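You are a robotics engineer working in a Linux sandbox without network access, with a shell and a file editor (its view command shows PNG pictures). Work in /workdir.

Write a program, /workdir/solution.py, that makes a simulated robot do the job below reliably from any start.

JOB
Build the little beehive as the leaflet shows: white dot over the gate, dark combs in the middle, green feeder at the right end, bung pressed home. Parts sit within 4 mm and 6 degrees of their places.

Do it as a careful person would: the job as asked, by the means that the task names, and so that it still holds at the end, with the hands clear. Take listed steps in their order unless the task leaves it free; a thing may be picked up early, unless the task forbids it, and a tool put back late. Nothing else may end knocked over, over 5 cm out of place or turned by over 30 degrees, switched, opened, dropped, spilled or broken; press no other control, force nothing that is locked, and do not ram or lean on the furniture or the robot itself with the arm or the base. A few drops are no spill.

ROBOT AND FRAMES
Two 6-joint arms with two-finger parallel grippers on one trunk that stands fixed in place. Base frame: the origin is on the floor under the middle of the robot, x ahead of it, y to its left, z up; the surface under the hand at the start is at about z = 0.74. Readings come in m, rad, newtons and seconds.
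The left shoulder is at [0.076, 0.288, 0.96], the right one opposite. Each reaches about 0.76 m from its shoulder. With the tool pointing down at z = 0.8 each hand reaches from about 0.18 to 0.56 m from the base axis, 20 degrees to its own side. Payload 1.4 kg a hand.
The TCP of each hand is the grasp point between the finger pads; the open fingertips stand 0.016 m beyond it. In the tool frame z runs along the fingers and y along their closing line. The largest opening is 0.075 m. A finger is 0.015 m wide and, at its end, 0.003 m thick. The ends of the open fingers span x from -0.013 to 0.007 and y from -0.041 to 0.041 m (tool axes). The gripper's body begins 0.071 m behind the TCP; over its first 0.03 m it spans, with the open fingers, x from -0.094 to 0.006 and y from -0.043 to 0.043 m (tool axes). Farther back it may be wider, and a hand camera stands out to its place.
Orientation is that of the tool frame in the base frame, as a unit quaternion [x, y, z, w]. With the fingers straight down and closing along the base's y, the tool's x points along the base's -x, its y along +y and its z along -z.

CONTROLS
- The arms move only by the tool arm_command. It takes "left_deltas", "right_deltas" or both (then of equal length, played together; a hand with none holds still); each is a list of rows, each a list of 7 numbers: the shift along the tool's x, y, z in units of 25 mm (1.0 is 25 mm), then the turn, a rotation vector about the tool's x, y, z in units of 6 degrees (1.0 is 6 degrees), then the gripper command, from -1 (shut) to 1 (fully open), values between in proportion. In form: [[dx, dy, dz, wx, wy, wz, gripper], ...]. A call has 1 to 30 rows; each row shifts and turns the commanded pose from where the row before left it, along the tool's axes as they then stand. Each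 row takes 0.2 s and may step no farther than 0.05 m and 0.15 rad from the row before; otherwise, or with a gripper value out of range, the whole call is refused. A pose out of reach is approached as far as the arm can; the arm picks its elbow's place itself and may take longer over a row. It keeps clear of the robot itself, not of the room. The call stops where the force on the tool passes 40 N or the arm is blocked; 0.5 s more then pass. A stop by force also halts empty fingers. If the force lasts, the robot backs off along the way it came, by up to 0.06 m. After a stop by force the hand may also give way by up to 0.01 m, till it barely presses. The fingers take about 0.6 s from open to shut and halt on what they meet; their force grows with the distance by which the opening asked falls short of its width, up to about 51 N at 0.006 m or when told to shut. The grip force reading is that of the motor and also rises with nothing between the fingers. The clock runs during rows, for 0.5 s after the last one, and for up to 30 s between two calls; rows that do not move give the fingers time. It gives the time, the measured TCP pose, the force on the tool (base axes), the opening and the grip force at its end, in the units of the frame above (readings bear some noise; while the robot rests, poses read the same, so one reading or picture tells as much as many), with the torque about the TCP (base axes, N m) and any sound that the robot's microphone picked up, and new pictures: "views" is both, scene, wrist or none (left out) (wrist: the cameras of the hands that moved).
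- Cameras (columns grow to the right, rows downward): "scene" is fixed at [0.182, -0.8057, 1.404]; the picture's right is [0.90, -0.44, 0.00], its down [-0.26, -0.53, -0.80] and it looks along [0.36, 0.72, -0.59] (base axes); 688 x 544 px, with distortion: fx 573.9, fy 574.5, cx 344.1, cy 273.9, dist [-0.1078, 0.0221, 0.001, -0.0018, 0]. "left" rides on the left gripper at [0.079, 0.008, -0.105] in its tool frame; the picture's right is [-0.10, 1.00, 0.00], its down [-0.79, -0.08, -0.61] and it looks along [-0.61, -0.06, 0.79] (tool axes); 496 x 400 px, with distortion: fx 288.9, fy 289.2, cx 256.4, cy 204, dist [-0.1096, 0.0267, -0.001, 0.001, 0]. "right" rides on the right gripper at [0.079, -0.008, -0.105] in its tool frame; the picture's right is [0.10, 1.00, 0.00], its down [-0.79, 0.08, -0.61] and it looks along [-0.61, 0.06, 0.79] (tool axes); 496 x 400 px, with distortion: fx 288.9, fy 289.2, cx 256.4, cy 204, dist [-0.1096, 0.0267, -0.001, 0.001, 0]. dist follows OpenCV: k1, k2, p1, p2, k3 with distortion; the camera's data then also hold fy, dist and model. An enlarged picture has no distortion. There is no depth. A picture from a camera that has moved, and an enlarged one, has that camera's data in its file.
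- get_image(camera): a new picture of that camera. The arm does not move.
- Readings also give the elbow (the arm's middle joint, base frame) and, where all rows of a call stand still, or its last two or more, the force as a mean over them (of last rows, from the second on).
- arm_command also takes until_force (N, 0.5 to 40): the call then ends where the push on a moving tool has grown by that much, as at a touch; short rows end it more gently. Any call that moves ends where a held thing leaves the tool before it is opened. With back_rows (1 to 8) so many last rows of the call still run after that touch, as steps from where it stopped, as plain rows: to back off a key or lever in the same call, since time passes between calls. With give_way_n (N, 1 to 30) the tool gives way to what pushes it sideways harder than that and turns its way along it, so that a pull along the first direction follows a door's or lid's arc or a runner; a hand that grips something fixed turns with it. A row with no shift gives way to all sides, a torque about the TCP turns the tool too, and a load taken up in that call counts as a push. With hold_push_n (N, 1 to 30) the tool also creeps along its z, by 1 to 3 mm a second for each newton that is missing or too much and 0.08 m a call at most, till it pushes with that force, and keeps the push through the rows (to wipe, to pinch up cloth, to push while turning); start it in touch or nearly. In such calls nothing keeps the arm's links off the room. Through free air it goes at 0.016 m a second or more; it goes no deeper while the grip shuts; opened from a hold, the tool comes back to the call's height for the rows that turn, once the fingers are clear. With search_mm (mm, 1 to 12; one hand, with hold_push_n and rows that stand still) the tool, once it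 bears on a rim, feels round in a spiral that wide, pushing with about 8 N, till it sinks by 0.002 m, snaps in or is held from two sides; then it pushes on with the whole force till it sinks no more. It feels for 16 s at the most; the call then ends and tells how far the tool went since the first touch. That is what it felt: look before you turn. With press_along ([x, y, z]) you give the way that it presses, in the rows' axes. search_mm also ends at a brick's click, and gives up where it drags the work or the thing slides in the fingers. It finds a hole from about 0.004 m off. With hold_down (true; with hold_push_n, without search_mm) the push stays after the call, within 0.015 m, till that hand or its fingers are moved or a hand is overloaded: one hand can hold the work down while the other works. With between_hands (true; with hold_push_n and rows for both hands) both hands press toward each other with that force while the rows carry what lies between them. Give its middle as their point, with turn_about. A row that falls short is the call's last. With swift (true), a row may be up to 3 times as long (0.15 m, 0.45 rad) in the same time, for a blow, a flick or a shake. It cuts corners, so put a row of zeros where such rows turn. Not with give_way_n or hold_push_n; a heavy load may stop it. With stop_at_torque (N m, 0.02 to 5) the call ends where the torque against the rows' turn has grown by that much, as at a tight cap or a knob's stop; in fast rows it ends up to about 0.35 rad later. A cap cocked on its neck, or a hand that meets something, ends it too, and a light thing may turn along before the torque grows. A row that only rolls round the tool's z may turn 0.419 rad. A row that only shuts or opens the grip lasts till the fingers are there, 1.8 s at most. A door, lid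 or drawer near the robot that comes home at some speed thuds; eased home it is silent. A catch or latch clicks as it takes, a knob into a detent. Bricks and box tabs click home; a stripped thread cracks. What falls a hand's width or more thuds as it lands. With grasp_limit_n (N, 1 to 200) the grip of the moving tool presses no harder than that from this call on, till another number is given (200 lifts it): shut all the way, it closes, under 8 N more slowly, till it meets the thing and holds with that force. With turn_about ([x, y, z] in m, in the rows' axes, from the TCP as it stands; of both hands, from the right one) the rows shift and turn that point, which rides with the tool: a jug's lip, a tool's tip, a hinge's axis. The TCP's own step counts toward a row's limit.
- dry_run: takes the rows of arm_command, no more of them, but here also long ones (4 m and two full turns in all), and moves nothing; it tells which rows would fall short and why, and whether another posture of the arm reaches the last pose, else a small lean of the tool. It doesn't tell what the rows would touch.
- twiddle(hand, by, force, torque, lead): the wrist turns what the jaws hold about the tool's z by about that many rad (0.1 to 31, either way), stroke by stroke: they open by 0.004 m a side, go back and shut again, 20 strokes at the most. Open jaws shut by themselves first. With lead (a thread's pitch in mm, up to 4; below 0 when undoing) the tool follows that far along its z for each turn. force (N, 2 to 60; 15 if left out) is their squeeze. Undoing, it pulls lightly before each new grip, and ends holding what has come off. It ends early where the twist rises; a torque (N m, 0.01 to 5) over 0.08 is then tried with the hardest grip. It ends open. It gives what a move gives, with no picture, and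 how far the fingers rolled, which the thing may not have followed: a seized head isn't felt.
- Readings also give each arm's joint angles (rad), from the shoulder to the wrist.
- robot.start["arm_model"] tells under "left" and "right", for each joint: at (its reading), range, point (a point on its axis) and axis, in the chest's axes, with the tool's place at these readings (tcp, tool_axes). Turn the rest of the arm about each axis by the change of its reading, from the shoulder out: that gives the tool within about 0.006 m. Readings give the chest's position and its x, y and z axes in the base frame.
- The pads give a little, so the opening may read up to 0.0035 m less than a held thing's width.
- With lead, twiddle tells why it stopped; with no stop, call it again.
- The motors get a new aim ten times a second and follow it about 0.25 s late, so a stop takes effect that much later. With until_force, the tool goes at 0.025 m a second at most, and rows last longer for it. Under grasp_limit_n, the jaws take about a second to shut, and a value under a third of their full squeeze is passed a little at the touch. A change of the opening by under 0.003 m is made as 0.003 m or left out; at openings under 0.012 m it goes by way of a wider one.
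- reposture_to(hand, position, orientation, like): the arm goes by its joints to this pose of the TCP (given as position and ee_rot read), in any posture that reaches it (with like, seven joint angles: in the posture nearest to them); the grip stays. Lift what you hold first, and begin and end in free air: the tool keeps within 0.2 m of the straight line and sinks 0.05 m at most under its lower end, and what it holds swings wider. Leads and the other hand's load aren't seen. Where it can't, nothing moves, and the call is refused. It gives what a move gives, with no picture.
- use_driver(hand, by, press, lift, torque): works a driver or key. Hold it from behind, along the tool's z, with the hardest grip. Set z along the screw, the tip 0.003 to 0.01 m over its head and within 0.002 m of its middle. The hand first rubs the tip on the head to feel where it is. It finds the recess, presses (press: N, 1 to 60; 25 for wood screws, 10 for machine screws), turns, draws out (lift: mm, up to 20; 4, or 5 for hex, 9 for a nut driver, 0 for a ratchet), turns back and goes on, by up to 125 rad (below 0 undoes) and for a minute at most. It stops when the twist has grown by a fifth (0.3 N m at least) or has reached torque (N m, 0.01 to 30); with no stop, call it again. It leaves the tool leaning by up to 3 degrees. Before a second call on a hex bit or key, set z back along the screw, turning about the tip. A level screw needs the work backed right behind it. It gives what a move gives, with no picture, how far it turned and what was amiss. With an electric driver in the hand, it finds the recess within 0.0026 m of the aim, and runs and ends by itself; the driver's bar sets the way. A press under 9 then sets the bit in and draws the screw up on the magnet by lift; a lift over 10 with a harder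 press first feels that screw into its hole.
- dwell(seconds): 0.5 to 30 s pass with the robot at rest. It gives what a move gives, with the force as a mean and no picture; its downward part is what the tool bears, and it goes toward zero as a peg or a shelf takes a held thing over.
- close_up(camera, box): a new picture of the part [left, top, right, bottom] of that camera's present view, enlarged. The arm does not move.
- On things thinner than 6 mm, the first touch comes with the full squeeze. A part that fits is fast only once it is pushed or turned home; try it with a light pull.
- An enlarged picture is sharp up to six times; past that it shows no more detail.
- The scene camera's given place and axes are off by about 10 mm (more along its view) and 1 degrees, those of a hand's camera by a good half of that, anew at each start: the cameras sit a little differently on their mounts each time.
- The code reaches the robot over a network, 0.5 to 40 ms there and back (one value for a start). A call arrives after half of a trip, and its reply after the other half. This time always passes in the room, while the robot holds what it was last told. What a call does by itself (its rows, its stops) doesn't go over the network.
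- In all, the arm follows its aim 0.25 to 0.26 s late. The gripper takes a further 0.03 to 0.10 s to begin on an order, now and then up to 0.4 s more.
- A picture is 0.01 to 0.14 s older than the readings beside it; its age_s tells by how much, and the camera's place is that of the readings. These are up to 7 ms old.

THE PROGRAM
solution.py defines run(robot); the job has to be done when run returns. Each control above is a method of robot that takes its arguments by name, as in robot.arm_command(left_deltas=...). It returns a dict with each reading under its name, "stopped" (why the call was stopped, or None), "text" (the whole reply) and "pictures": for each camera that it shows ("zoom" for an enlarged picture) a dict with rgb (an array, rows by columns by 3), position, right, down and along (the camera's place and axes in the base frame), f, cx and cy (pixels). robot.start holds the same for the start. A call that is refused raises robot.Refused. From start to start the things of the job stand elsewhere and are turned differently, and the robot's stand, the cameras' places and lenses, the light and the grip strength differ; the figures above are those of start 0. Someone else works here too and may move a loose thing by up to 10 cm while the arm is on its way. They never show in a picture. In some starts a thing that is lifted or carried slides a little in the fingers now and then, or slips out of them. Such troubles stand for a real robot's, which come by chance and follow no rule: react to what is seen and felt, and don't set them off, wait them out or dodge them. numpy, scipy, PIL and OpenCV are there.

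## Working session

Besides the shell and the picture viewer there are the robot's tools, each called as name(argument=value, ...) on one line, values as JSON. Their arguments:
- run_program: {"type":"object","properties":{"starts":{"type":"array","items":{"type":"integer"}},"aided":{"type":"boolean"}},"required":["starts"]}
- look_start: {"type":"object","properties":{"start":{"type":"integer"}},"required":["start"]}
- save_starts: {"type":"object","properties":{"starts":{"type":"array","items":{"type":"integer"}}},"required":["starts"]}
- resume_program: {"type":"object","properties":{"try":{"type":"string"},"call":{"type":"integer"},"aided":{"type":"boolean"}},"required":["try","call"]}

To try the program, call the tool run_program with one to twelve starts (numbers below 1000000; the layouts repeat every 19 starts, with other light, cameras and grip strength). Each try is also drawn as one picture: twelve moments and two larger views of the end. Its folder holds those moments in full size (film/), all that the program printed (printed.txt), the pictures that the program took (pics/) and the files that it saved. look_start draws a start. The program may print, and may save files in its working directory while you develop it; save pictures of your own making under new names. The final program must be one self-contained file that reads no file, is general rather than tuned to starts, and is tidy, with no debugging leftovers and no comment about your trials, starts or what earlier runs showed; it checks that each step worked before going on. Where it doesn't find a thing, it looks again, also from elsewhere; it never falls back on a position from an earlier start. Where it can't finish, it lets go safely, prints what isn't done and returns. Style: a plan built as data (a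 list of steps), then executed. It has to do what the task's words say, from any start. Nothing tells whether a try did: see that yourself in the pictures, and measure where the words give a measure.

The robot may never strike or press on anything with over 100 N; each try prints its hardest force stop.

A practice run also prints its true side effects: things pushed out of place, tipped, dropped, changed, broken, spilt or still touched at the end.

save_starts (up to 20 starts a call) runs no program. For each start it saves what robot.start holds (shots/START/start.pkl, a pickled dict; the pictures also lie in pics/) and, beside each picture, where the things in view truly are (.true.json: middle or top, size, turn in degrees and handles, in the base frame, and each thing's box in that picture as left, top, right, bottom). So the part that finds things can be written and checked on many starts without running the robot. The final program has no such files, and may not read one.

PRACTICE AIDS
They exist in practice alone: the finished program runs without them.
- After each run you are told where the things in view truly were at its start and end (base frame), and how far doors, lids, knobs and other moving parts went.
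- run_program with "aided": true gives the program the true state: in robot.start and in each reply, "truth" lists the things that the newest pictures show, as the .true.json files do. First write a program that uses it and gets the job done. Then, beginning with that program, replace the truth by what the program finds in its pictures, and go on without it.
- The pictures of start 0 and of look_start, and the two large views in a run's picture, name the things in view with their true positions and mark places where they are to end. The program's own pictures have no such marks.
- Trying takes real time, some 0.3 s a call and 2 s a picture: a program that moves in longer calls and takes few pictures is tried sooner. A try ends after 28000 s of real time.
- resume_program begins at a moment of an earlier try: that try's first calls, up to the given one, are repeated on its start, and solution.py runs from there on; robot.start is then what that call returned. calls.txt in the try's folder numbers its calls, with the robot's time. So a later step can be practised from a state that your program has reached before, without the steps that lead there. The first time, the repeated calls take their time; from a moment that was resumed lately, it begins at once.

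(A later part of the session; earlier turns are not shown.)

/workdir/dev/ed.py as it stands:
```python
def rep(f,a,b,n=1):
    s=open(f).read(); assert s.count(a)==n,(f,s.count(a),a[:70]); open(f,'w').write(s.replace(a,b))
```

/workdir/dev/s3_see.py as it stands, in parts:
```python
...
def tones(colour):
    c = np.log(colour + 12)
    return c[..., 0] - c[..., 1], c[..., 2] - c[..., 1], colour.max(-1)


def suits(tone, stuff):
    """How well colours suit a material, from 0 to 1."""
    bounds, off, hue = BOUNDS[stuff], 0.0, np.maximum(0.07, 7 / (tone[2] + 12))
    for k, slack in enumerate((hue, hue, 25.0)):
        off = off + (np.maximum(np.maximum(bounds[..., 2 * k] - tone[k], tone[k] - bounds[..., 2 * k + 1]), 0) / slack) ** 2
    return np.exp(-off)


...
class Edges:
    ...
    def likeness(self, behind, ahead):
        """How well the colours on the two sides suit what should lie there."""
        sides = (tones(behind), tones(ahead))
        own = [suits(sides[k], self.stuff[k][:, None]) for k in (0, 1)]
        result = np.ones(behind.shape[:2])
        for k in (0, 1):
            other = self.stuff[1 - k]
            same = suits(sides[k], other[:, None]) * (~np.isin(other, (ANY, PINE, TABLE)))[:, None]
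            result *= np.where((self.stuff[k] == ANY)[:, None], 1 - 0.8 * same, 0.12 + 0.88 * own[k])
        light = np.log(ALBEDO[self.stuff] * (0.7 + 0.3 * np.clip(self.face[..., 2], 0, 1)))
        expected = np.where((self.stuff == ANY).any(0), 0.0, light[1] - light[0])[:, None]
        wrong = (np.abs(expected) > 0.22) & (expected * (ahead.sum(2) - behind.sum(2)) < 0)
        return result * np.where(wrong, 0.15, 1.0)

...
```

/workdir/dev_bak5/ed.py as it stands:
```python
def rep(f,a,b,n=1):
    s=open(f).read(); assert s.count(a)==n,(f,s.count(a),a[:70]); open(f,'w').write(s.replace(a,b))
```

View /tmp/s.png

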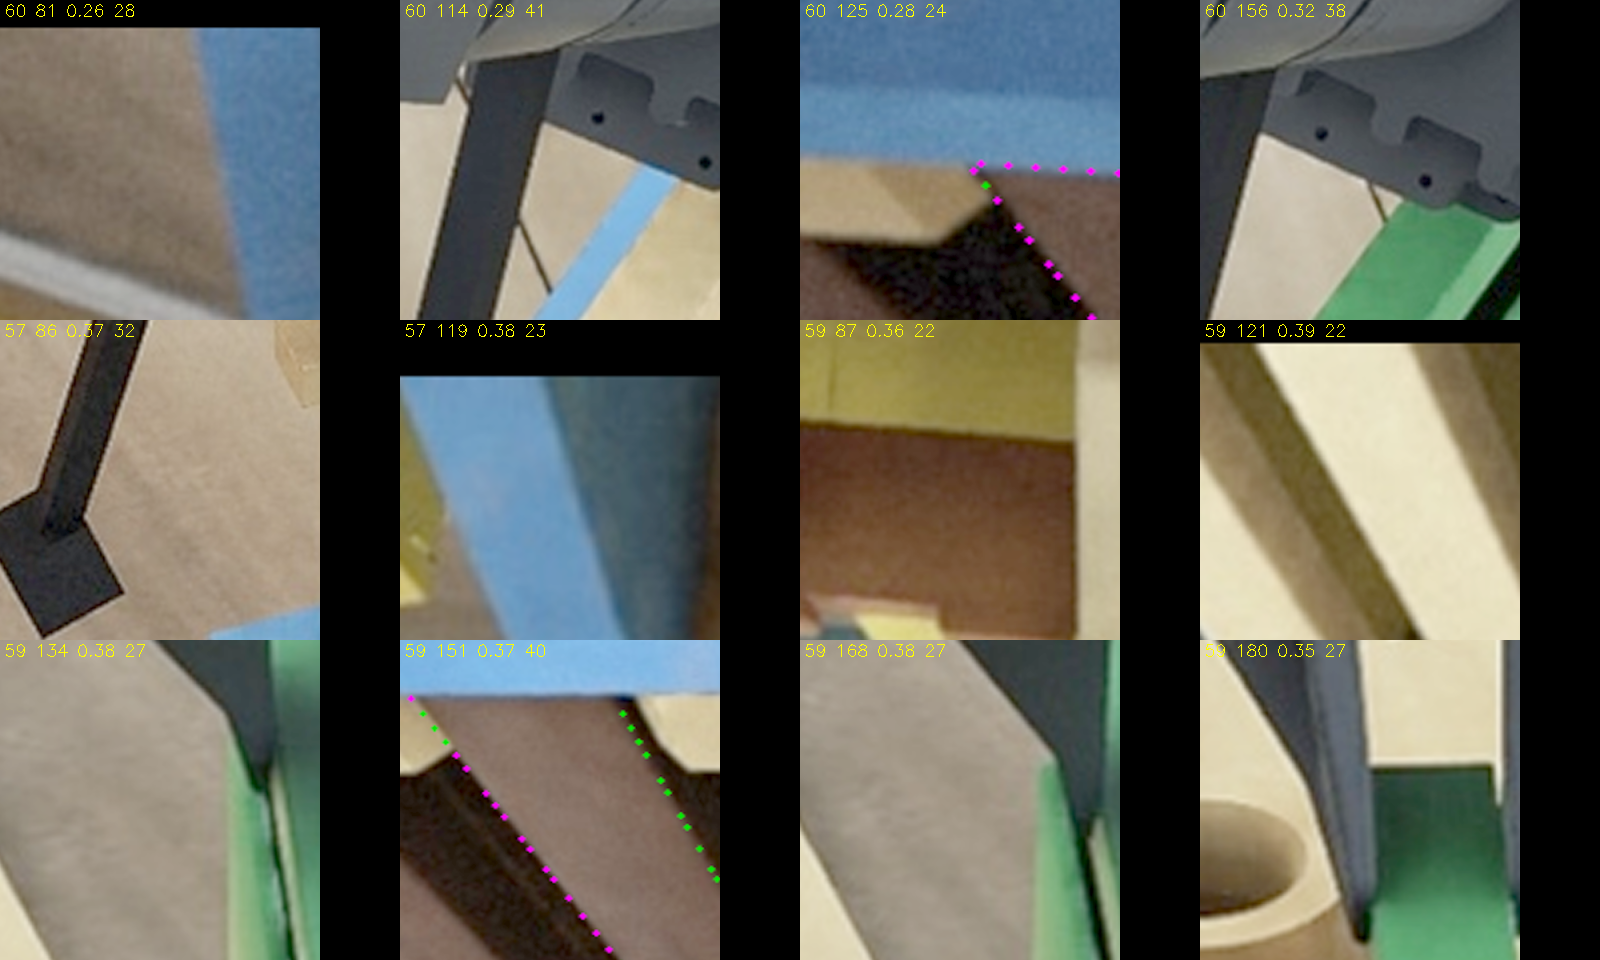

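```bash
cd /workdir/dev; python3 - <<'E'
from ed import rep
rep('s3_see.py','''        """How well the colours on the two sides suit what should lie there."""
        sides = (tones(behind), tones(ahead))
        own = [suits(sides[k], self.stuff[k][:, None]) for k in (0, 1)]
''','''        """How well the colours on the two sides suit what should lie there; any background may be in deep shade."""
        sides = (tones(behind), tones(ahead))
        shade = [np.clip((40 - sides[k][2]) / 12, 0, 0.8) * (self.outward == 2 * k - 1)[:, None] for k in (0, 1)]
        own = [np.maximum(suits(sides[k], self.stuff[k][:, None]), shade[k]) for k in (0, 1)]
''')
rep('s3_see.py','''(expected * (ahead.sum(2) - behind.sum(2)) < 0)
''','''(expected * (ahead.sum(2) - behind.sum(2)) < 0) & (sum(shade) < 0.4)
''')
E
cp /tmp/b.txt /tmp/a.txt; export OMP_NUM_THREADS=1 OPENBLAS_NUM_THREADS=1; timeout 560 python3 t47.py > /tmp/b.txt 2>&1; paste -d'|' /tmp/a.txt <(cut -c24- /tmp/b.txt); cat t36.py
```

```text
box          rest hand  n= 58 share 0.77 p10 0.55 bad 0.00 pts 98| n= 58 share 0.78 p10 0.54 bad 0.00 pts 98
box          rest scene n= 43 share 0.88 p10 0.75 bad 0.00 pts 157| n= 43 share 0.93 p10 0.84 bad 0.00 pts 158
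bung         rest hand  n=  9 share 0.79 p10 0.64 bad 0.00 pts 33| n=  9 share 0.79 p10 0.65 bad 0.00 pts 33
bung         rest scene n= 26 share 0.76 p10 0.51 bad 0.00 pts 27| n= 26 share 0.76 p10 0.50 bad 0.00 pts 27
comb         held hand  n=  8 share 0.79 p10 0.56 bad 0.00 pts 61| n=  8 share 0.79 p10 0.54 bad 0.00 pts 61
comb         held scene n=  7 share 0.83 p10 0.73 bad 0.00 pts 104| n=  7 share 0.84 p10 0.74 bad 0.00 pts 104
comb         rest hand  n= 43 share 0.51 p10 0.29 bad 0.07 pts 26| n= 41 share 0.71 p10 0.40 bad 0.02 pts 26
comb         rest scene n= 38 share 0.50 p10 0.33 bad 0.05 pts 43| n= 38 share 0.82 p10 0.68 bad 0.00 pts 43
crown board  rest hand  n= 28 share 0.91 p10 0.79 bad 0.00 pts 47| n= 28 share 0.91 p10 0.80 bad 0.00 pts 48
crown board  rest scene n= 26 share 0.96 p10 0.87 bad 0.00 pts 72| n= 26 share 0.96 p10 0.87 bad 0.00 pts 72
feeder       held hand  n= 10 share 0.75 p10 0.56 bad 0.00 pts 62| n= 10 share 0.83 p10 0.73 bad 0.00 pts 63
feeder       held scene n=  5 share 0.59 p10 0.29 bad 0.20 pts 69| n=  5 share 0.82 p10 0.72 bad 0.00 pts 74
feeder       rest hand  n= 12 share 0.82 p10 0.67 bad 0.00 pts 33| n= 12 share 0.86 p10 0.72 bad 0.00 pts 34
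feeder       rest scene n= 16 share 0.76 p10 0.50 bad 0.00 pts 52| n= 16 share 0.85 p10 0.70 bad 0.00 pts 52
floor        rest hand  n= 15 share 0.93 p10 0.85 bad 0.00 pts 44| n= 15 share 0.93 p10 0.85 bad 0.00 pts 44
floor        rest scene n= 49 share 0.87 p10 0.72 bad 0.00 pts 83| n= 49 share 0.90 p10 0.79 bad 0.00 pts 83
foundation   held hand  n= 13 share 0.86 p10 0.73 bad 0.00 pts 50| n= 13 share 0.88 p10 0.72 bad 0.00 pts 49
foundation   held scene n=  9 share 0.82 p10 0.72 bad 0.00 pts 117| n=  9 share 0.82 p10 0.72 bad 0.00 pts 117
foundation   rest hand  n= 36 share 0.86 p10 0.69 bad 0.03 pts 31| n= 36 share 0.88 p10 0.74 bad 0.03 pts 31
foundation   rest scene n= 50 share 0.91 p10 0.75 bad 0.00 pts 55| n= 50 share 0.93 p10 0.82 bad 0.00 pts 55
gate         rest hand  n=  7 share 0.80 p10 0.72 bad 0.00 pts 25| n=  7 share 0.84 p10 0.78 bad 0.00 pts 25
gate         rest scene n= 18 share 0.74 p10 0.61 bad 0.00 pts 35| n= 18 share 0.85 p10 0.77 bad 0.00 pts 35
gate block   rest hand  n=  7 share 0.95 p10 0.90 bad 0.00 pts 29| n=  7 share 0.95 p10 0.90 bad 0.00 pts 29
gate block   rest scene n= 29 share 0.91 p10 0.74 bad 0.00 pts 39| n= 29 share 0.91 p10 0.74 bad 0.00 pts 39
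rack         rest hand  n= 19 share 0.87 p10 0.76 bad 0.00 pts 75| n= 19 share 0.88 p10 0.79 bad 0.00 pts 74
rack         rest scene n= 51 share 0.89 p10 0.78 bad 0.00 pts 103| n= 51 share 0.90 p10 0.82 bad 0.00 pts 103
roof         rest hand  n= 33 share 0.92 p10 0.83 bad 0.00 pts 56| n= 33 share 0.92 p10 0.85 bad 0.00 pts 56
roof         rest scene n= 40 share 0.94 p10 0.86 bad 0.00 pts 74| n= 40 share 0.94 p10 0.86 bad 0.00 pts 74
from lab import *
import sys,glob,re
def load(run): return pickle.load(open(glob.glob('/workdir/runs/'+run+'*')[0]+'/log.pkl','rb'))
st,log=load(sys.argv[1])
if len(sys.argv)>4:
    st,l0=load(sys.argv[4]); log=l0[:int(sys.argv[5])]+log
a,b=int(sys.argv[2]),int(sys.argv[3])
cmd={h:read_pose(st,h) for h in SIDE}
for n,(name,k,r) in enumerate(log,1):
    for h in SIDE:
        rows=k.get(h+'_deltas')
        if rows:
            cs=[]
            for row in rows: cmd[h]=cmd[h]@nudge(np.r_[np.array(row[:3])*.025,np.array(row[3:6])*math.radians(6)]); cs.append(cmd[h])
            T=read_pose(r,h); q=joints_of(h,r[h+'_joint angles'])
            if r['stopped']: cmd[h]=T
            if a<=n<=b: print(n,h[0],len(rows),'p',T[:3,3]*1e3,'q',np.round(q*1e3).astype(int),'lead',np.round((ik(h,cs[-2])[0]-q)*1e3).astype(int),'rest',np.round((ik(h,cs[-1])[0]-q)*1e3).astype(int),'F',np.array(r[h+'_wrist_force']),r[h+'_finger_gap'],(r['stopped'] or '')[:18],r.get('heard',''))
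```

```bash
cd /workdir/dev; export OMP_NUM_THREADS=1; python3 t36.py 021_start73 103 128 | cut -c1-200; python3 t36.py 021_start73 150 193 | cut -c1-200; cat fake.py | head -60
```

```text
104 l 5 p [708.8 402.8 886.9] q [ 176  965 1049  161   93   66] lead [ -8   4   7 -14  -3  -3] rest [-4  4 -8  4 -3 -3] F [-2.2 -0.1 -0.1] 0.0398  
105 l 6 p [708.9 402.5 845.1] q [ 175 1023 1112   40   87   65] lead [ -9  26  15 -21 -17 -14] rest [ -9  26  15 -21 -17 -14] F [-0.9  0.1  1.7] 0.0398  
106 l 3 p [709.5 401.6 845.1] q [ 171 1023 1114   37   82   59] lead [ -5  26  13 -18 -12  -8] rest [ -5  26  13 -18 -12  -8] F [ 0.3 -0.1  3.5] 0.0138  
107 l 9 p [691.5 397.6 866.1] q [ 173  974 1047  255   82   38] lead [  -7  -79  -56 -123  -28   27] rest [  -7  -79  -56 -123  -28   27] F [ 1.1 -0.4 -3.4] 0.0138 stopped in row 9 ( 
108 l 7 p [681.  395.1 898.1] q [171 923 991 398  84  31] lead [  0 -47 -95 -34 -18  24] rest [  0 -47 -95 -34 -18  24] F [-1.   0.1 -2.7] 0.0138 stopped in row 7 ( 
109 l 11 p [707.4 414.7 875.4] q [ 187  963 1122   59   61   51] lead [  8 -13 -24 -87 -26  27] rest [  8 -13 -24 -87 -26  27] F [-8.2 -2.4 -3.3] 0.0138  
112 l 5 p [702.5 418.1 869.3] q [ 194  963 1133   68   63   51] lead [  7 -41   6 -38 -15  17] rest [  2 -41 -10 -60 -15  17] F [-2.3 -1.4 -4.9] 0.0138  
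113 l 7 p [724.5 423.7 892.3] q [ 195  969 1134  -79   61   66] lead [  4  14  52 -13  -7  -3] rest [  4  14  52 -13  -7  -3] F [-2.2 -1.5  0.6] 0.0 stopped in row 5 ( 
114 l 3 p [724.7 423.1 893.5] q [ 195  967 1134  -80   65   66] lead [ 0  2  0  1 -3  0] rest [ 0  2  0  1 -3  0] F [ 0.5 -0.1 -0.8] 0.0301  
115 l 30 p [453.7 400.3 982.2] q [ 260  229 1592  833   46   73] lead [ 0 -1 -2 -9 -8 -4] rest [ -3 -21   7  21 -11  -7] F [4. 2. 1.] 0.0301  
116 l 21 p [ 271.2  357.9 1011.5] q [ 264 -122 1801 1358   -5    2] lead [  4  -3  13 -10  -9 -10] rest [  4  -3  13 -10  -9 -10] F [2.4 0.4 2.4] 0.0301  
119 l 30 p [545.  391.7 949.4] q [ 204  426 1525  520   65   56] lead [ -2  -1 -12  12  14   9] rest [ -3  21 -23 -19  15   1] F [-4.  -0.7 -1. ] 0.04  
120 l 23 p [703.4 416.1 882.1] q [ 195  894 1307 -166   77   38] lead [  3 -31   5 -11  10   8] rest [  3 -31   5 -11  10   8] F [ 6.7  0.6 -0.1] 0.04  
123 l 5 p [703.9 416.2 885.8] q [ 194  888 1309 -168   72   38] lead [  0 -35 -10   8 -13  -1] rest [  0  -8 -10   8  -1  -1] F [ 2.1  0.3 -1.4] 0.04  
124 l 6 p [706.2 416.8 851.7] q [ 197  958 1325 -255   79   38] lead [  3  23  21 -28   8  -3] rest [  3  23  21 -28   8  -3] F [0.3 0.2 2.2] 0.04  
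125 l 5 p [703.2 416.5 848.1] q [ 195  956 1328 -237   72   38] lead [  0  -2  -4  15 -11  -2] rest [ 0 -2 -4 -3  1 -2] F [-1.6 -0.9 -0.2] 0.04  
126 l 3 p [703.3 415.8 848.2] q [ 194  956 1328 -239   70   38] lead [ 1 -2 -4 -1  3 -2] rest [ 1 -2 -4 -1  3 -2] F [-0.7 -0.7  0.1] 0.0138  
127 l 8 p [686.8 411.7 866.8] q [ 192  888 1295  -33   70   30] lead [  -1  -84  -56 -127  -12   26] rest [  -1  -84  -56 -127  -12   26] F [-1.6 -0.3 -2.1] 0.0138 stopped in row 8 ( 
128 l 7 p [674.4 408.3 895. ] q [ 192  820 1267  113   70   19] lead [ -1 -56 -88 -57 -13  29] rest [ -1 -56 -88 -57 -13  29] F [-0.8 -0.6 -3. ] 0.0138 stopped in row 7 ( 
150 l 5 p [674.7 395.9 849. ] q [ 166  935 1171  201   60   59] lead [  1  -7  18  67  19 -12] rest [  1  -7  18  27   7 -12] F [ 1.3 -0.9 -0.7] 0.0398  
151 l 3 p [674.9 396.7 849.2] q [ 168  935 1171  199   58   58] lead [ -1  -7  18  29   9 -11] rest [ -1  -7  18  29   9 -11] F [-1.8 -1.5  0.1] 0.0138  
152 l 8 p [657.5 392.2 878.3] q [ 166  876 1121  384   60   49] lead [  1 -60 -83 -69 -13  14] rest [  1 -60 -83 -69 -13  14] F [-0.5 -0.1 -1.8] 0.0138 stopped in row 8 ( 
153 l 7 p [658.8 391.8 922. ] q [ 166  829 1045  478   60   49] lead [  0 -39 -93  21 -12  10] rest [  0 -39 -93  21 -12  10] F [ 0.3  0.5 -7.7] 0.0138  
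154 l 30 p [620.3  78.8 920.8] q [-300  836 1049  497  389  457] lead [ 12   0 -71 -28  29 -37] rest [  0  10 -84 -14  54  -6] F [-8.8  3.1 -5. ] 0.0138  
155 l 6 p [601.   35.8 918.8] q [-365  888  946  606  473  586] lead [  0  15 -91 -20  62 -14] rest [  0  15 -91 -20  62 -14] F [-9.2  4.3 -5.6] 0.0139  
158 l 5 p [605.4  33.9 923.5] q [-360  888  942  581  494  581] lead [ 12 -18 -63 -59  74 -30] rest [  8 -18 -63 -37  56 -20] F [ 4.6 -1.9 -4.3] 0.0138  
159 l 5 p [604.   35.7 922.9] q [-354  888  942  590  506  579] lead [ 11 -15 -73 -19  71 -31] rest [  6 -15 -73 -40  54 -19] F [ 3.1 -0.9 -3.6] 0.0138  
160 l 5 p [603.8  36.6 923.2] q [-351  888  944  590  512  572] lead [ 10 -14 -76 -40  72 -28] rest [  5 -14 -76 -40  52 -12] F [-2.9  0.7 -5.4] 0.0138  
161 l 6 p [606.7  39.4 892.3] q [-340  888 1080  428  527  574] lead [  3 -57 -25 -76  62 -35] rest [  3 -57 -25 -76  62 -35] F [ 7.5 -2.2 -3.8] 0.0138  
164 l 5 p [613.3  39.3 894.4] q [-328  890 1100  367  557  557] lead [  6 -64 -36 -70  69 -34] rest [  1 -33 -52 -48  51 -24] F [-1.6  0.4 -4.7] 0.0138  
165 l 5 p [609.6  39.5 887.6] q [-328  890 1124  353  566  552] lead [  3 -79 -23 -84  69 -37] rest [  2 -45 -40 -62  51 -27] F [ 0.6 -0.9 -4.6] 0.0138  
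166 l 5 p [608.3  38.  892.6] q [-328  871 1147  330  576  548] lead [  4 -72 -28 -79  66 -36] rest [  3 -33 -45 -57  48 -23] F [-1.3  1.4 -5.4] 0.0138  
167 l 5 p [607.8  37.2 892.3] q [-328  869 1155  319  583  546] lead [  4 -77 -16 -90  64 -39] rest [  3 -45 -32 -68  45 -22] F [ 3.7 -1.2 -4.5] 0.0138  
168 l 5 p [606.5  37.5 894.7] q [-328  853 1182  297  583  538] lead [  4 -68 -33 -78  68 -37] rest [  4 -33 -50 -56  49 -14] F [-1.  -0.9 -4.7] 0.0138  
169 l 5 p [607.3  37.2 895.2] q [-328  853 1182  291  583  538] lead [  4 -36 -46 -78  70 -47] rest [  4 -36 -46 -56  49 -15] F [-3.   1.6 -5.4] 0.0138  
170 l 5 p [606.8  36.5 895.6] q [-328  853 1182  291  588  534] lead [  4 -36 -46 -57  69 -58] rest [  4 -36 -46 -57  44 -14] F [ 0.3  0.4 -5.1] 0.0138  
171 l 5 p [606.4  36.3 895.6] q [-328  853 1182  291  588  525] lead [  4 -36 -46 -57  46 -71] rest [  4 -36 -46 -57  46  -7] F [-4.1  1.4 -5.3] 0.0138  
174 l 5 p [607.1  37.  895.6] q [-326  853 1182  291  588  536] lead [  2 -37 -22 -57  45 -22] rest [  2 -36 -41 -57  45 -13] F [-0.9 -0.3 -5.1] 0.0138  
175 l 5 p [607.   37.  895.6] q [-326  853 1182  291  588  538] lead [  3 -37 -19 -57  67 -24] rest [  3 -36 -41 -57  49 -12] F [-0.8 -0.4 -5.2] 0.0138  
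176 l 5 p [607.2  37.  895.6] q [-326  853 1182  291  588  539] lead [  3 -37 -14 -57  46 -32] rest [  3 -36 -41 -57  46 -16] F [-1.2  0.3 -5.4] 0.0138  
177 l 5 p [603.3  38.4 889.3] q [-326  853 1197  291  588  538] lead [  3 -37 -21 -57  46 -38] rest [  3 -36 -56 -57  46 -16] F [-3.   1.4 -4.6] 0.0138  
178 l 5 p [604.4  37.8 890.7] q [-326  853 1197  286  588  534] lead [  4 -72 -46 -86  68 -41] rest [  4 -41 -44 -64  49  -9] F [-0.8 -1.1 -5.1] 0.0138  
179 l 5 p [605.3  37.3 892.3] q [-326  852 1197  281  592  539] lead [  4 -74 -47 -82  66 -59] rest [  3 -40 -44 -60  44 -14] F [-1.4 -0.5 -5.8] 0.0138  
180 l 5 p [605.7  36.5 899.1] q [-326  841 1197  281  592  534] lead [  4 -68 -47 -58  46 -73] rest [  4 -29 -45 -59  46  -8] F [-4.2  0.6 -5.1] 0.0138  
181 l 5 p [605.4  37.  893. ] q [-326  852 1196  281  592  532] lead [  2  -9 -42 -60  46 -97] rest [  3 -40 -44 -59  46  -4] F [-1.1  1.  -4.8] 0.0138  
184 l 5 p [605.9  37.  893.3] q [-326  852 1196  281  592  543] lead [  3 -38 -45 -59  45 -26] rest [  3 -38 -45 -59  45 -16] F [ 1.  -0.1 -3.4] 0.0138  
185 l 5 p [606.   37.2 893.3] q [-326  852 1196  281  592  543] lead [  3 -38 -45 -60  45 -28] rest [  3 -38 -45 -60  45 -16] F [-1.5 -0.2 -6.3] 0.0138  
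186 l 5 p [606.   37.  893.4] q [-326  852 1196  281  592  543] lead [  4 -38 -45 -60  45 -33] rest [  4 -38 -45 -60  45 -17] F [-1.2  0.2 -4.8] 0.0138  
187 l 5 p [606.3  37.4 893.6] q [-325  852 1194  281  592  545] lead [  2 -38 -43 -59  45 -39] rest [  2 -38 -43 -59  45 -17] F [-5.6  1.5 -5.5] 0.0138  
188 l 5 p [606.3  37.3 894. ] q [-325  852 1194  281  592  534] lead [  3 -38 -45 -59  47 -40] rest [  3 -38 -45 -59  47  -9] F [-1.1  1.2 -5. ] 0.0138  
189 l 5 p [606.6  37.5 894.2] q [-325  852 1194  281  592  539] lead [  3 -38 -45 -59  45 -32] rest [  3 -38 -45 -59  45 -22] F [-0.3 -0.3 -5.6] 0.0138  
190 l 5 p [606.5  37.3 894.2] q [-326  852 1194  281  592  539] lead [  5 -38 -45 -60  67 -30] rest [  5 -38 -45 -60  48 -17] F [ 0.  -0.2 -5.1] 0.0138  
191 l 5 p [606.3  37.1 894.3] q [-326  852 1192  281  592  534] lead [  4 -38 -43 -60  45 -33] rest [  4 -38 -43 -60  45 -17] F [-0.7 -0.2 -5.1] 0.0138  
192 l 6 p [593.   42.3 925.5] q [-326  810 1103  483  587  550] lead [   7  -55 -105  -80   53   -4] rest [   7  -55 -105  -80   53   -4] F [-0.3  0.8 -1.7] 0.0138 stopped in row 6 ( 
193 l 7 p [595.3  41.5 972. ] q [-328  784  979  600  583  546] lead [ -1  -4 -89   4  32  22] rest [ -1  -4 -89   4  32  22] F [-4.1  1.6 -7.4] 0.0138  
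# kinematic stand-in: no pictures, friction dead band
from lab import *
from dv import start
import sys
class Ref(Exception): pass
class Fake:
    Refused=Ref
    def __init__(s,st):
        s.start=st; s.q={h:joints_of(h,st[h+'_joint angles']) for h in SIDE}; s.cmd={h:fk(h,s.q[h]) for h in SIDE}; s.gap={h:.075 for h in SIDE}; s.t=0; s.cell=None
    def arm_command(s,**k):
        for h in SIDE:
            a=s.cell.arms[h]
            for row in k.get(h+'_deltas',[]):
                assert np.linalg.norm(row[:3])<=2 and np.linalg.norm(row[3:6])*math.radians(6)<=.15
                s.cmd[h]=s.cmd[h]@nudge(np.r_[np.array(row[:3])*.025,np.array(row[3:6])*math.radians(6)]); aim=ik(h,s.cmd[h])[0]
                if a.held: aim=aim-a.effort(s.q[h],(a.servo.x[30]>0)*a.held.kind.weight*UP)
                f=np.array([5,17,15,12,10,11])/1e3; s.q[h]=np.clip(s.q[h],aim-f,aim+f); s.t+=.2
                s.gap[h]=(row[6]+1)/2*.075 if row[6]>-1 else s.cell.width
        r={'stopped':None,'time_s':s.t,'heard':'snap' if s.cell.pressing else ''}
        for h in SIDE:
            q=s.q[h]; g=-SIDE[h]; T=fk(h,q)
            r.update({h+'_joint angles':[g*q[0],q[1],0,q[2],q[3],g*q[4]+math.pi/2,g*q[5]],h+'_position':T[:3,3],h+'_ee_rot':Rotation.from_matrix(T[:3,:3]).as_quat(),h+'_finger_gap':s.gap[h]})
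        return r
class Blind(Lab):
    pressing=False; width=0
    def look(s,*a,**k): pass
    def keep(s): pass
    def close_on(s,arm,part,g,G): s.width=part.kind.width[g]; super().close_on(arm,part,g,G)
    def press_home(s,part): s.pressing=True; super().press_home(part); s.pressing=False
    def seat(s,part,step,support,place): super().seat(part,step,support,place); part.local=place
    def add(c,name,T,parent=None):
        p=c.expect(name); c.lost.remove(p); c.parts.append(p); p.parent=parent; p.T=T; p.sureness=np.inf
def make(n):
    st,T=start(n); f=Fake(st); c=f.cell=Blind(f); c.f=open(f'/tmp/fake{n}.txt','w'); c.snaps=[]
    for t in sorted(T,key=lambda t:t['name'] not in('frame rack','gate block')):
        if t['name'] in NM and t['name']!='leaflet':
            k=NM[t['name']]; c.add(k,flat(*t['centre'][:2],t['foot_top_z'][0],math.radians(t['yaw'])),c.part('rack') if k in('comb','foundation','feeder') else c.part('gate block') if k=='gate' else None)
    c.add('leaflet',pickle.load(open('/tmp/leaf.pkl','rb'))[n])
    return c
if __name__=='__main__':
  import os; os.chdir('/tmp')
  for n in eval(sys.argv[1]):
    t=time.time()
    try:
        c=make(n)
        c.build(); c.finish()
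        print(n,'ok',[s.name for s in c.steps if not c.done(s)],c.tap.n,round(time.time()-t),flush=True)
    except Exception: print(n,traceback.format_exc()[-900:])
```

```bash
cd /workdir/dev; sed -n 124,137p /workdir/runs/021_start73/log.txt | cut -c1-200; grep -h "aimed" /workdir/runs/021_start{57,59,60}/log.txt | cut -c1-140 | awk '{print}' | head -70
```

```text
[153 321s 358] ROUTE box (717,459,803,4) >(694,9,758,-63) 2.1
[157 331s 372]   o58 box:0.9/327/0.8 left[-3.5  2.5 -2.3 -0.5 -0.5  0.4] box[-2.3  0.  -1.   0.1  2.9 -0.1] 
[163 338s 382]   o60 fou:0.2/15/0.4 com:0.3/35/0.2 box:0.9/307/0.9 left[-0.6 -2.7  1.2  0.1  0.   0.3] box[-7.8 -1.5 -6.2 -0.3  4.6 -0.3] BAD foundation comb
[163 338s 382]   o62 box:0.9/306/0.9 left[-0.8 -2.8  1.2  0.   0.1  0.3] box[-7.8 -1.6 -6.2 -0.4  4.5 -0.3] 
[171 351s 396] aimed [2.3] [ 2.1  3.3  7.7  0.5  0.5 -0.7] | err [-0.8 -2.3 -1.7] t1
[173 351s 397]   o64 fou:0.2/15/0.4 com:0.3/34/0.2 box:0.9/347/0.8 left[-2.2 -0.1 -0.2 -0.1 -0.2  0.2] BAD foundation comb
[173 351s 398]   o66 box:0.9/347/0.8 left[-2.3 -0.1 -0.2 -0.1 -0.2  0.2] 
[181 365s 410] aimed [2.2] [ 2.   3.   6.8  0.7  0.5 -0.8] | err [ 0.1 -0.8  0.4] t1
[183 365s 412]   o68 fou:0.2/15/0.4 com:0.3/34/0.3 box:0.8/346/0.8 BAD comb foundation comb
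[183 365s 412]   o70 box:0.8/346/0.8 
[191 378s 424] aimed [3.1] [ 2.5  4.   8.1  0.7  0.4 -0.7] | err [-0.4 -1.7 -0.3] t1
[191 378s 424] MISHAP the box cannot be brought over its place
[192 380s 426] MISHAP stopped in row 6 (left hand): the arm was blocked; the commanded pose is now the measured one
[193 382s 428] ROUTE box (687,16,858,-64) >(694,8,758,-63) 32.1
[71 198s 227] aimed [0.8] [ 1.9 -1.6  7.2  0.2 -0.5  0.1] | err [0.6 0.8 0.3] t1
[79 207s 240] aimed [1.] [ 1.  -2.6  5.8  0.1 -0.4  0.1] | err [ 0.6  0.6 -1.1] t1
[109 268s 301] aimed [0.5] [ 0.1  2.2  6.1  0.6  0.2 -0.2] | err [ 1.5 -1.4  1.8] t1
[141 330s 361] aimed [0.6] [ 1.8 -2.   8.4 -0.3 -0.5  0.1] | err [ 1.9  1.9 -0.7] t1
[147 338s 369] aimed [0.5] [ 0.8 -0.8  6.1  0.2 -0.3 -0. ] | err [ 1.2  1.6 -0.6] t0
[179 388s 420] aimed [0.9] [ 1.2 -0.6  4.4  0.3 -0.1 -0. ] | err [ 0.9  0.8 -0.8] t1
[181 388s 422] aimed [0.8] [ 1.3 -0.   4.6  0.4 -0.   0.1] | err [ 0.7  0.4 -0.6] t1
[186 394s 431] aimed [0.7] [ 0.4 -0.7  4.9  0.4 -0.3 -0.2] | err [ 1.3  0.4 -0.9] t2
[195 406s 443] aimed [0.9] [ 0.4 -0.6  5.5  0.6  0.  -0.1] | err [ 1.4  1.2 -1.2] t1
[231 469s 508] aimed [5.1] [ 7.5 -5.7 22.3 -0.4 -1.1 -0.2] | err [-0.5 -1.  -0.8] t2
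[241 482s 522] aimed [1.5] [ 1.9 -1.7 10.   1.1  0.5 -0.5] | err [ 1.3 -0.2 -2. ] t1
[251 495s 535] aimed [4.7] [ 5.9 -4.2 20.9  0.1 -0.8 -0.3] | err [-0.4  0.5 -1.1] t1
[258 501s 544] aimed [0.6] [ 0.8 -1.6  7.6  0.2 -0.1  0. ] | err [ 0.6  0.5 -1.5] t1
[270 519s 562] aimed [2.6] [ 2.1 -2.4 11.4  0.3 -0.8 -0.1] | err [0.4 2.1 0.8] t1
[278 530s 573] aimed [1.] [ 1.7 -1.3  8.7  0.2 -0.7  0.2] | err [1.  0.  0.1] t1
[285 538s 582] aimed [1.] [ 0.3 -0.7  4.  -0.2 -0.  -0.2] | err [ 1.5  1.5 -0.5] t1
[311 586s 635] aimed [0.9] [ 2.2 -2.2  7.4 -0.2 -0.7 -0.2] | err [ 0.2  0.8 -0.8] t1
[315 590s 641] aimed [1.] [ 1.2 -0.5  9.9  0.4 -0.2 -0.4] | err [0.2 1.  0.2] t0
[338 628s 693] aimed [0.9] [ 0.6 -0.1  8.2  0.3  0.2  0.2] | err [ 0.8  0.3 -0.1] t0
[343 636s 705] aimed [0.5] [ 0.4 -1.1  6.6 -0.  -0.2 -0.4] | err [ 1.1  0.1 -0.2] t1
[368 676s 760] aimed [0.5] [-0.1 -2.   7.7 -0.3 -0.  -0.1] | err [-0.4 -0.6 -1.3] t2
[376 690s 780] aimed [0.8] [ 0.6 -1.   7.1  0.3 -0.  -0.2] | err [5.4 1.5 0.6] t4
[380 694s 787] aimed [1.] [ 1.1 -0.7  7.5  0.1 -0.2 -0. ] | err [ 3.1 -0.  -0. ] t4
[416 766s 865] aimed [1.] [ 0.3 -0.7  8.  -1.4 -0.2  0. ] | err [-0.2  0.6  1. ] t1
[418 766s 868] aimed [0.8] [-0.2 -0.4  7.5 -1.3 -0.3  0.1] | err [0.3 0.3 0.5] t1
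[452 837s 941] aimed [1.4] [ 1.7 -0.5  8.  -0.5 -0.1  0.1] | err [0.5 0.5 0.5] t1
[492 904s 1031] aimed [0.7] [-1.1  1.4  6.3  0.3 -0.1  0.1] | err [-0.3  0.5 -1.7] t1
[504 921s 1057] aimed [1.6] [-1.4 -0.1  7.   0.4 -0.3  0.3] | err [-0.8 -0.1 -1.1] t1
[506 921s 1059] aimed [0.4] [-0.7  1.1  7.1  0.6 -0.2  0.1] | err [-0.   0.9 -1. ] t1
[77 204s 251] aimed [1.9] [-0.8 -0.3  5.7  0.2  0.4  0.1] | err [-1.6 -1.8  0.4] t1
[80 206s 255] aimed [0.8] [-3.1  1.1  8.7  0.4  1.  -0.3] | err [-0.5 -0.4 -1.6] t1
[117 271s 323] aimed [3.1] [-5.  -2.   7.4 -0.7  1.6 -0.4] | err [0.  0.6 1.1] t2
[127 283s 338] aimed [3.9] [-2.2 -2.9  4.8 -0.4  0.9 -0.4] | err [-0.3  0.7  0.5] t1
[137 296s 352] aimed [1.] [-2.3 -0.5  6.4  0.1  1.  -0.5] | err [0.  1.7 0.1] t1
[182 365s 435] aimed [0.5] [-2.2  0.2  7.7  0.2  0.2  0.3] | err [ 0.5 -0.5  0.4] t0
[219 433s 501] aimed [0.5] [-2.1 -1.4  7.3 -0.   0.3  0.2] | err [-1.4  2.8 -0.9] t1
[226 442s 513] aimed [0.6] [-0.3 -1.   6.1  0.1  0.7  0. ] | err [ 0.3 -0.7 -0.7] t1
[251 480s 555] aimed [0.7] [-1.3  0.3  5.5  0.1 -0.1 -0.1] | err [ 1.2  1.6 -0.6] t0
[257 488s 564] aimed [0.9] [-2.1 -0.9  7.  -0.9  0.2 -0.1] | err [0.1 0.9 0.3] t1
[287 538s 618] aimed [0.9] [-2.   0.8  5.7  0.1 -0.1 -0.1] | err [-0.6  2.   0.4] t0
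[297 552s 635] aimed [0.8] [-1.6 -0.6  6.4 -1.2  0.3  0.2] | err [-1.8  1.5  1.6] t1
[328 604s 698] aimed [0.8] [ 0.7  0.2  5.7 -0.3  0.1 -0.2] | err [-0.7  1.2  0.4] t1
[330 604s 700] aimed [0.7] [ 0.5 -0.2  6.  -0.2  0.2 -0.2] | err [-0.8  0.7  0.8] t1
[336 612s 711] aimed [0.9] [-0.6 -0.2  7.   0.1  0.1  0.2] | err [-1.1  1.   0.2] t0
[358 647s 764] aimed [0.8] [-0.3 -0.8  9.4  0.1 -0.1  0.3] | err [0.2 0.5 0.3] t0
[362 653s 772] aimed [0.4] [-0.3 -0.8  7.2 -0.2  0.2 -0.1] | err [-0.7  0.2  0.6] t0
[391 700s 829] aimed [0.9] [-2.7  0.1  7.7 -0.  -0.  -0.1] | err [-2.3  2.   1.9] t1
[399 714s 846] aimed [1.] [ 0.3 -1.1  8.  -1.8  1.2  0. ] | err [-3.1 -3.5 -1.3] t4
[401 714s 848] aimed [1.] [-0.3 -0.9  7.9 -1.8  1.1 -0. ] | err [-3.6 -3.3 -1.4] t4
[407 721s 859] aimed [0.8] [-2.2 -1.2  9.2 -0.3  0.3 -0. ] | err [-5.  -2.7 -1.2] t4
[413 728s 870] aimed [0.6] [-0.7 -0.9  5.3  0.2  0.1  0.1] | err [-4.6 -3.1 -2. ] t4
[429 750s 906] aimed [0.7] [-1.8  0.1  6.2 -0.  -0.1 -0.2] | err [-1.6 -6.5 -2.7] t3
[470 830s 1008] aimed [13.] [-28.5  -1.   12.7  -0.4   7.2  -0.1] | err [-0.5  0.3  1.4] t6
[480 843s 1030] aimed [12.1] [-26.7   1.4  12.1   0.2   6.9  -0. ] | err [-0.4  0.7  0.8] t6
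[490 856s 1048] aimed [16.6] [-36.   -2.4  13.8  -0.4   8.3   0.1] | err [-1.   0.1  1.4] t8
[517 914s 1117] aimed [0.9] [-2.8 -0.5  7.2 -0.2  0.1 -0.1] | err [-1.9  3.7  1.3] t1
[523 922s 1128] aimed [0.9] [-2.3 -1.   7.9 -0.6  0.5 -0.2] | err [-3.1  3.3  1.5] t1
[529 930s 1141] aimed [0.7] [-1.8 -1.4  7.3 -0.4  0.2  0. ] | err [-1.5  3.4 -0.1] t1
[535 937s 1153] aimed [0.8] [-2.2 -1.4  9.5 -0.8  0.9 -0.2] | err [-1.3  1.8  0.1] t1
[570 1009s 1230] aimed [0.8] [ 0.2  0.2  4.7  0.1 -0.4  0.1] | err [-0.7 -1.4  1.7] t0
[602 1059s 1289] aimed [0.8] [ 1.4 -0.2  7.   0.1 -0.5  0. ] | err [ 0.4 -0.6  2.5] t3
[649 1149s 1382] aimed [0.2] [ 0.4  1.2  6.8  0.4 -0.3  0. ] | err [-2.   3.7 -1.2] t1
[661 1165s 1405] aimed [1.1] [ 0.3  0.6  8.5  0.6 -0.  -0.5] | err [ 0.4  2.8 -0.6] t2
[688 1220s 1457] aimed [0.4] [ 1.  -0.5  6.6  0.2 -0.4  0. ] | err [ 0.9  3.9 -1.4] t1
[698 1233s 1480] aimed [0.6] [ 1.6 -0.9  8.2 -0.  -0.4 -0.1] | err [ 0.9  2.  -1.9] t1
[88 201s 253] aimed [0.9] [-2.5 -2.   8.1 -0.5  0.7  0. ] | err [-0.5 -1.6  0.9] t0
[115 254s 310] aimed [0.6] [-1.9 -0.6  7.8  0.6  0.6  0. ] | err [ 0.8 -2.2  1.6] t1
[147 311s 366] aimed [0.9] [-1.1 -1.3  9.8 -0.2  0.2 -0.1] | err [ 0.3  0.9 -2.4] t1
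[155 322s 378] aimed [0.8] [-0.  -1.3  5.9 -0.8  0.4 -0.1] | err [-1.  -0.7  0.2] t1
[179 358s 419] aimed [0.6] [ 0.8 -1.   6.   0.  -0.1  0.2] | err [-0.1 -0.5 -2.2] t1
```

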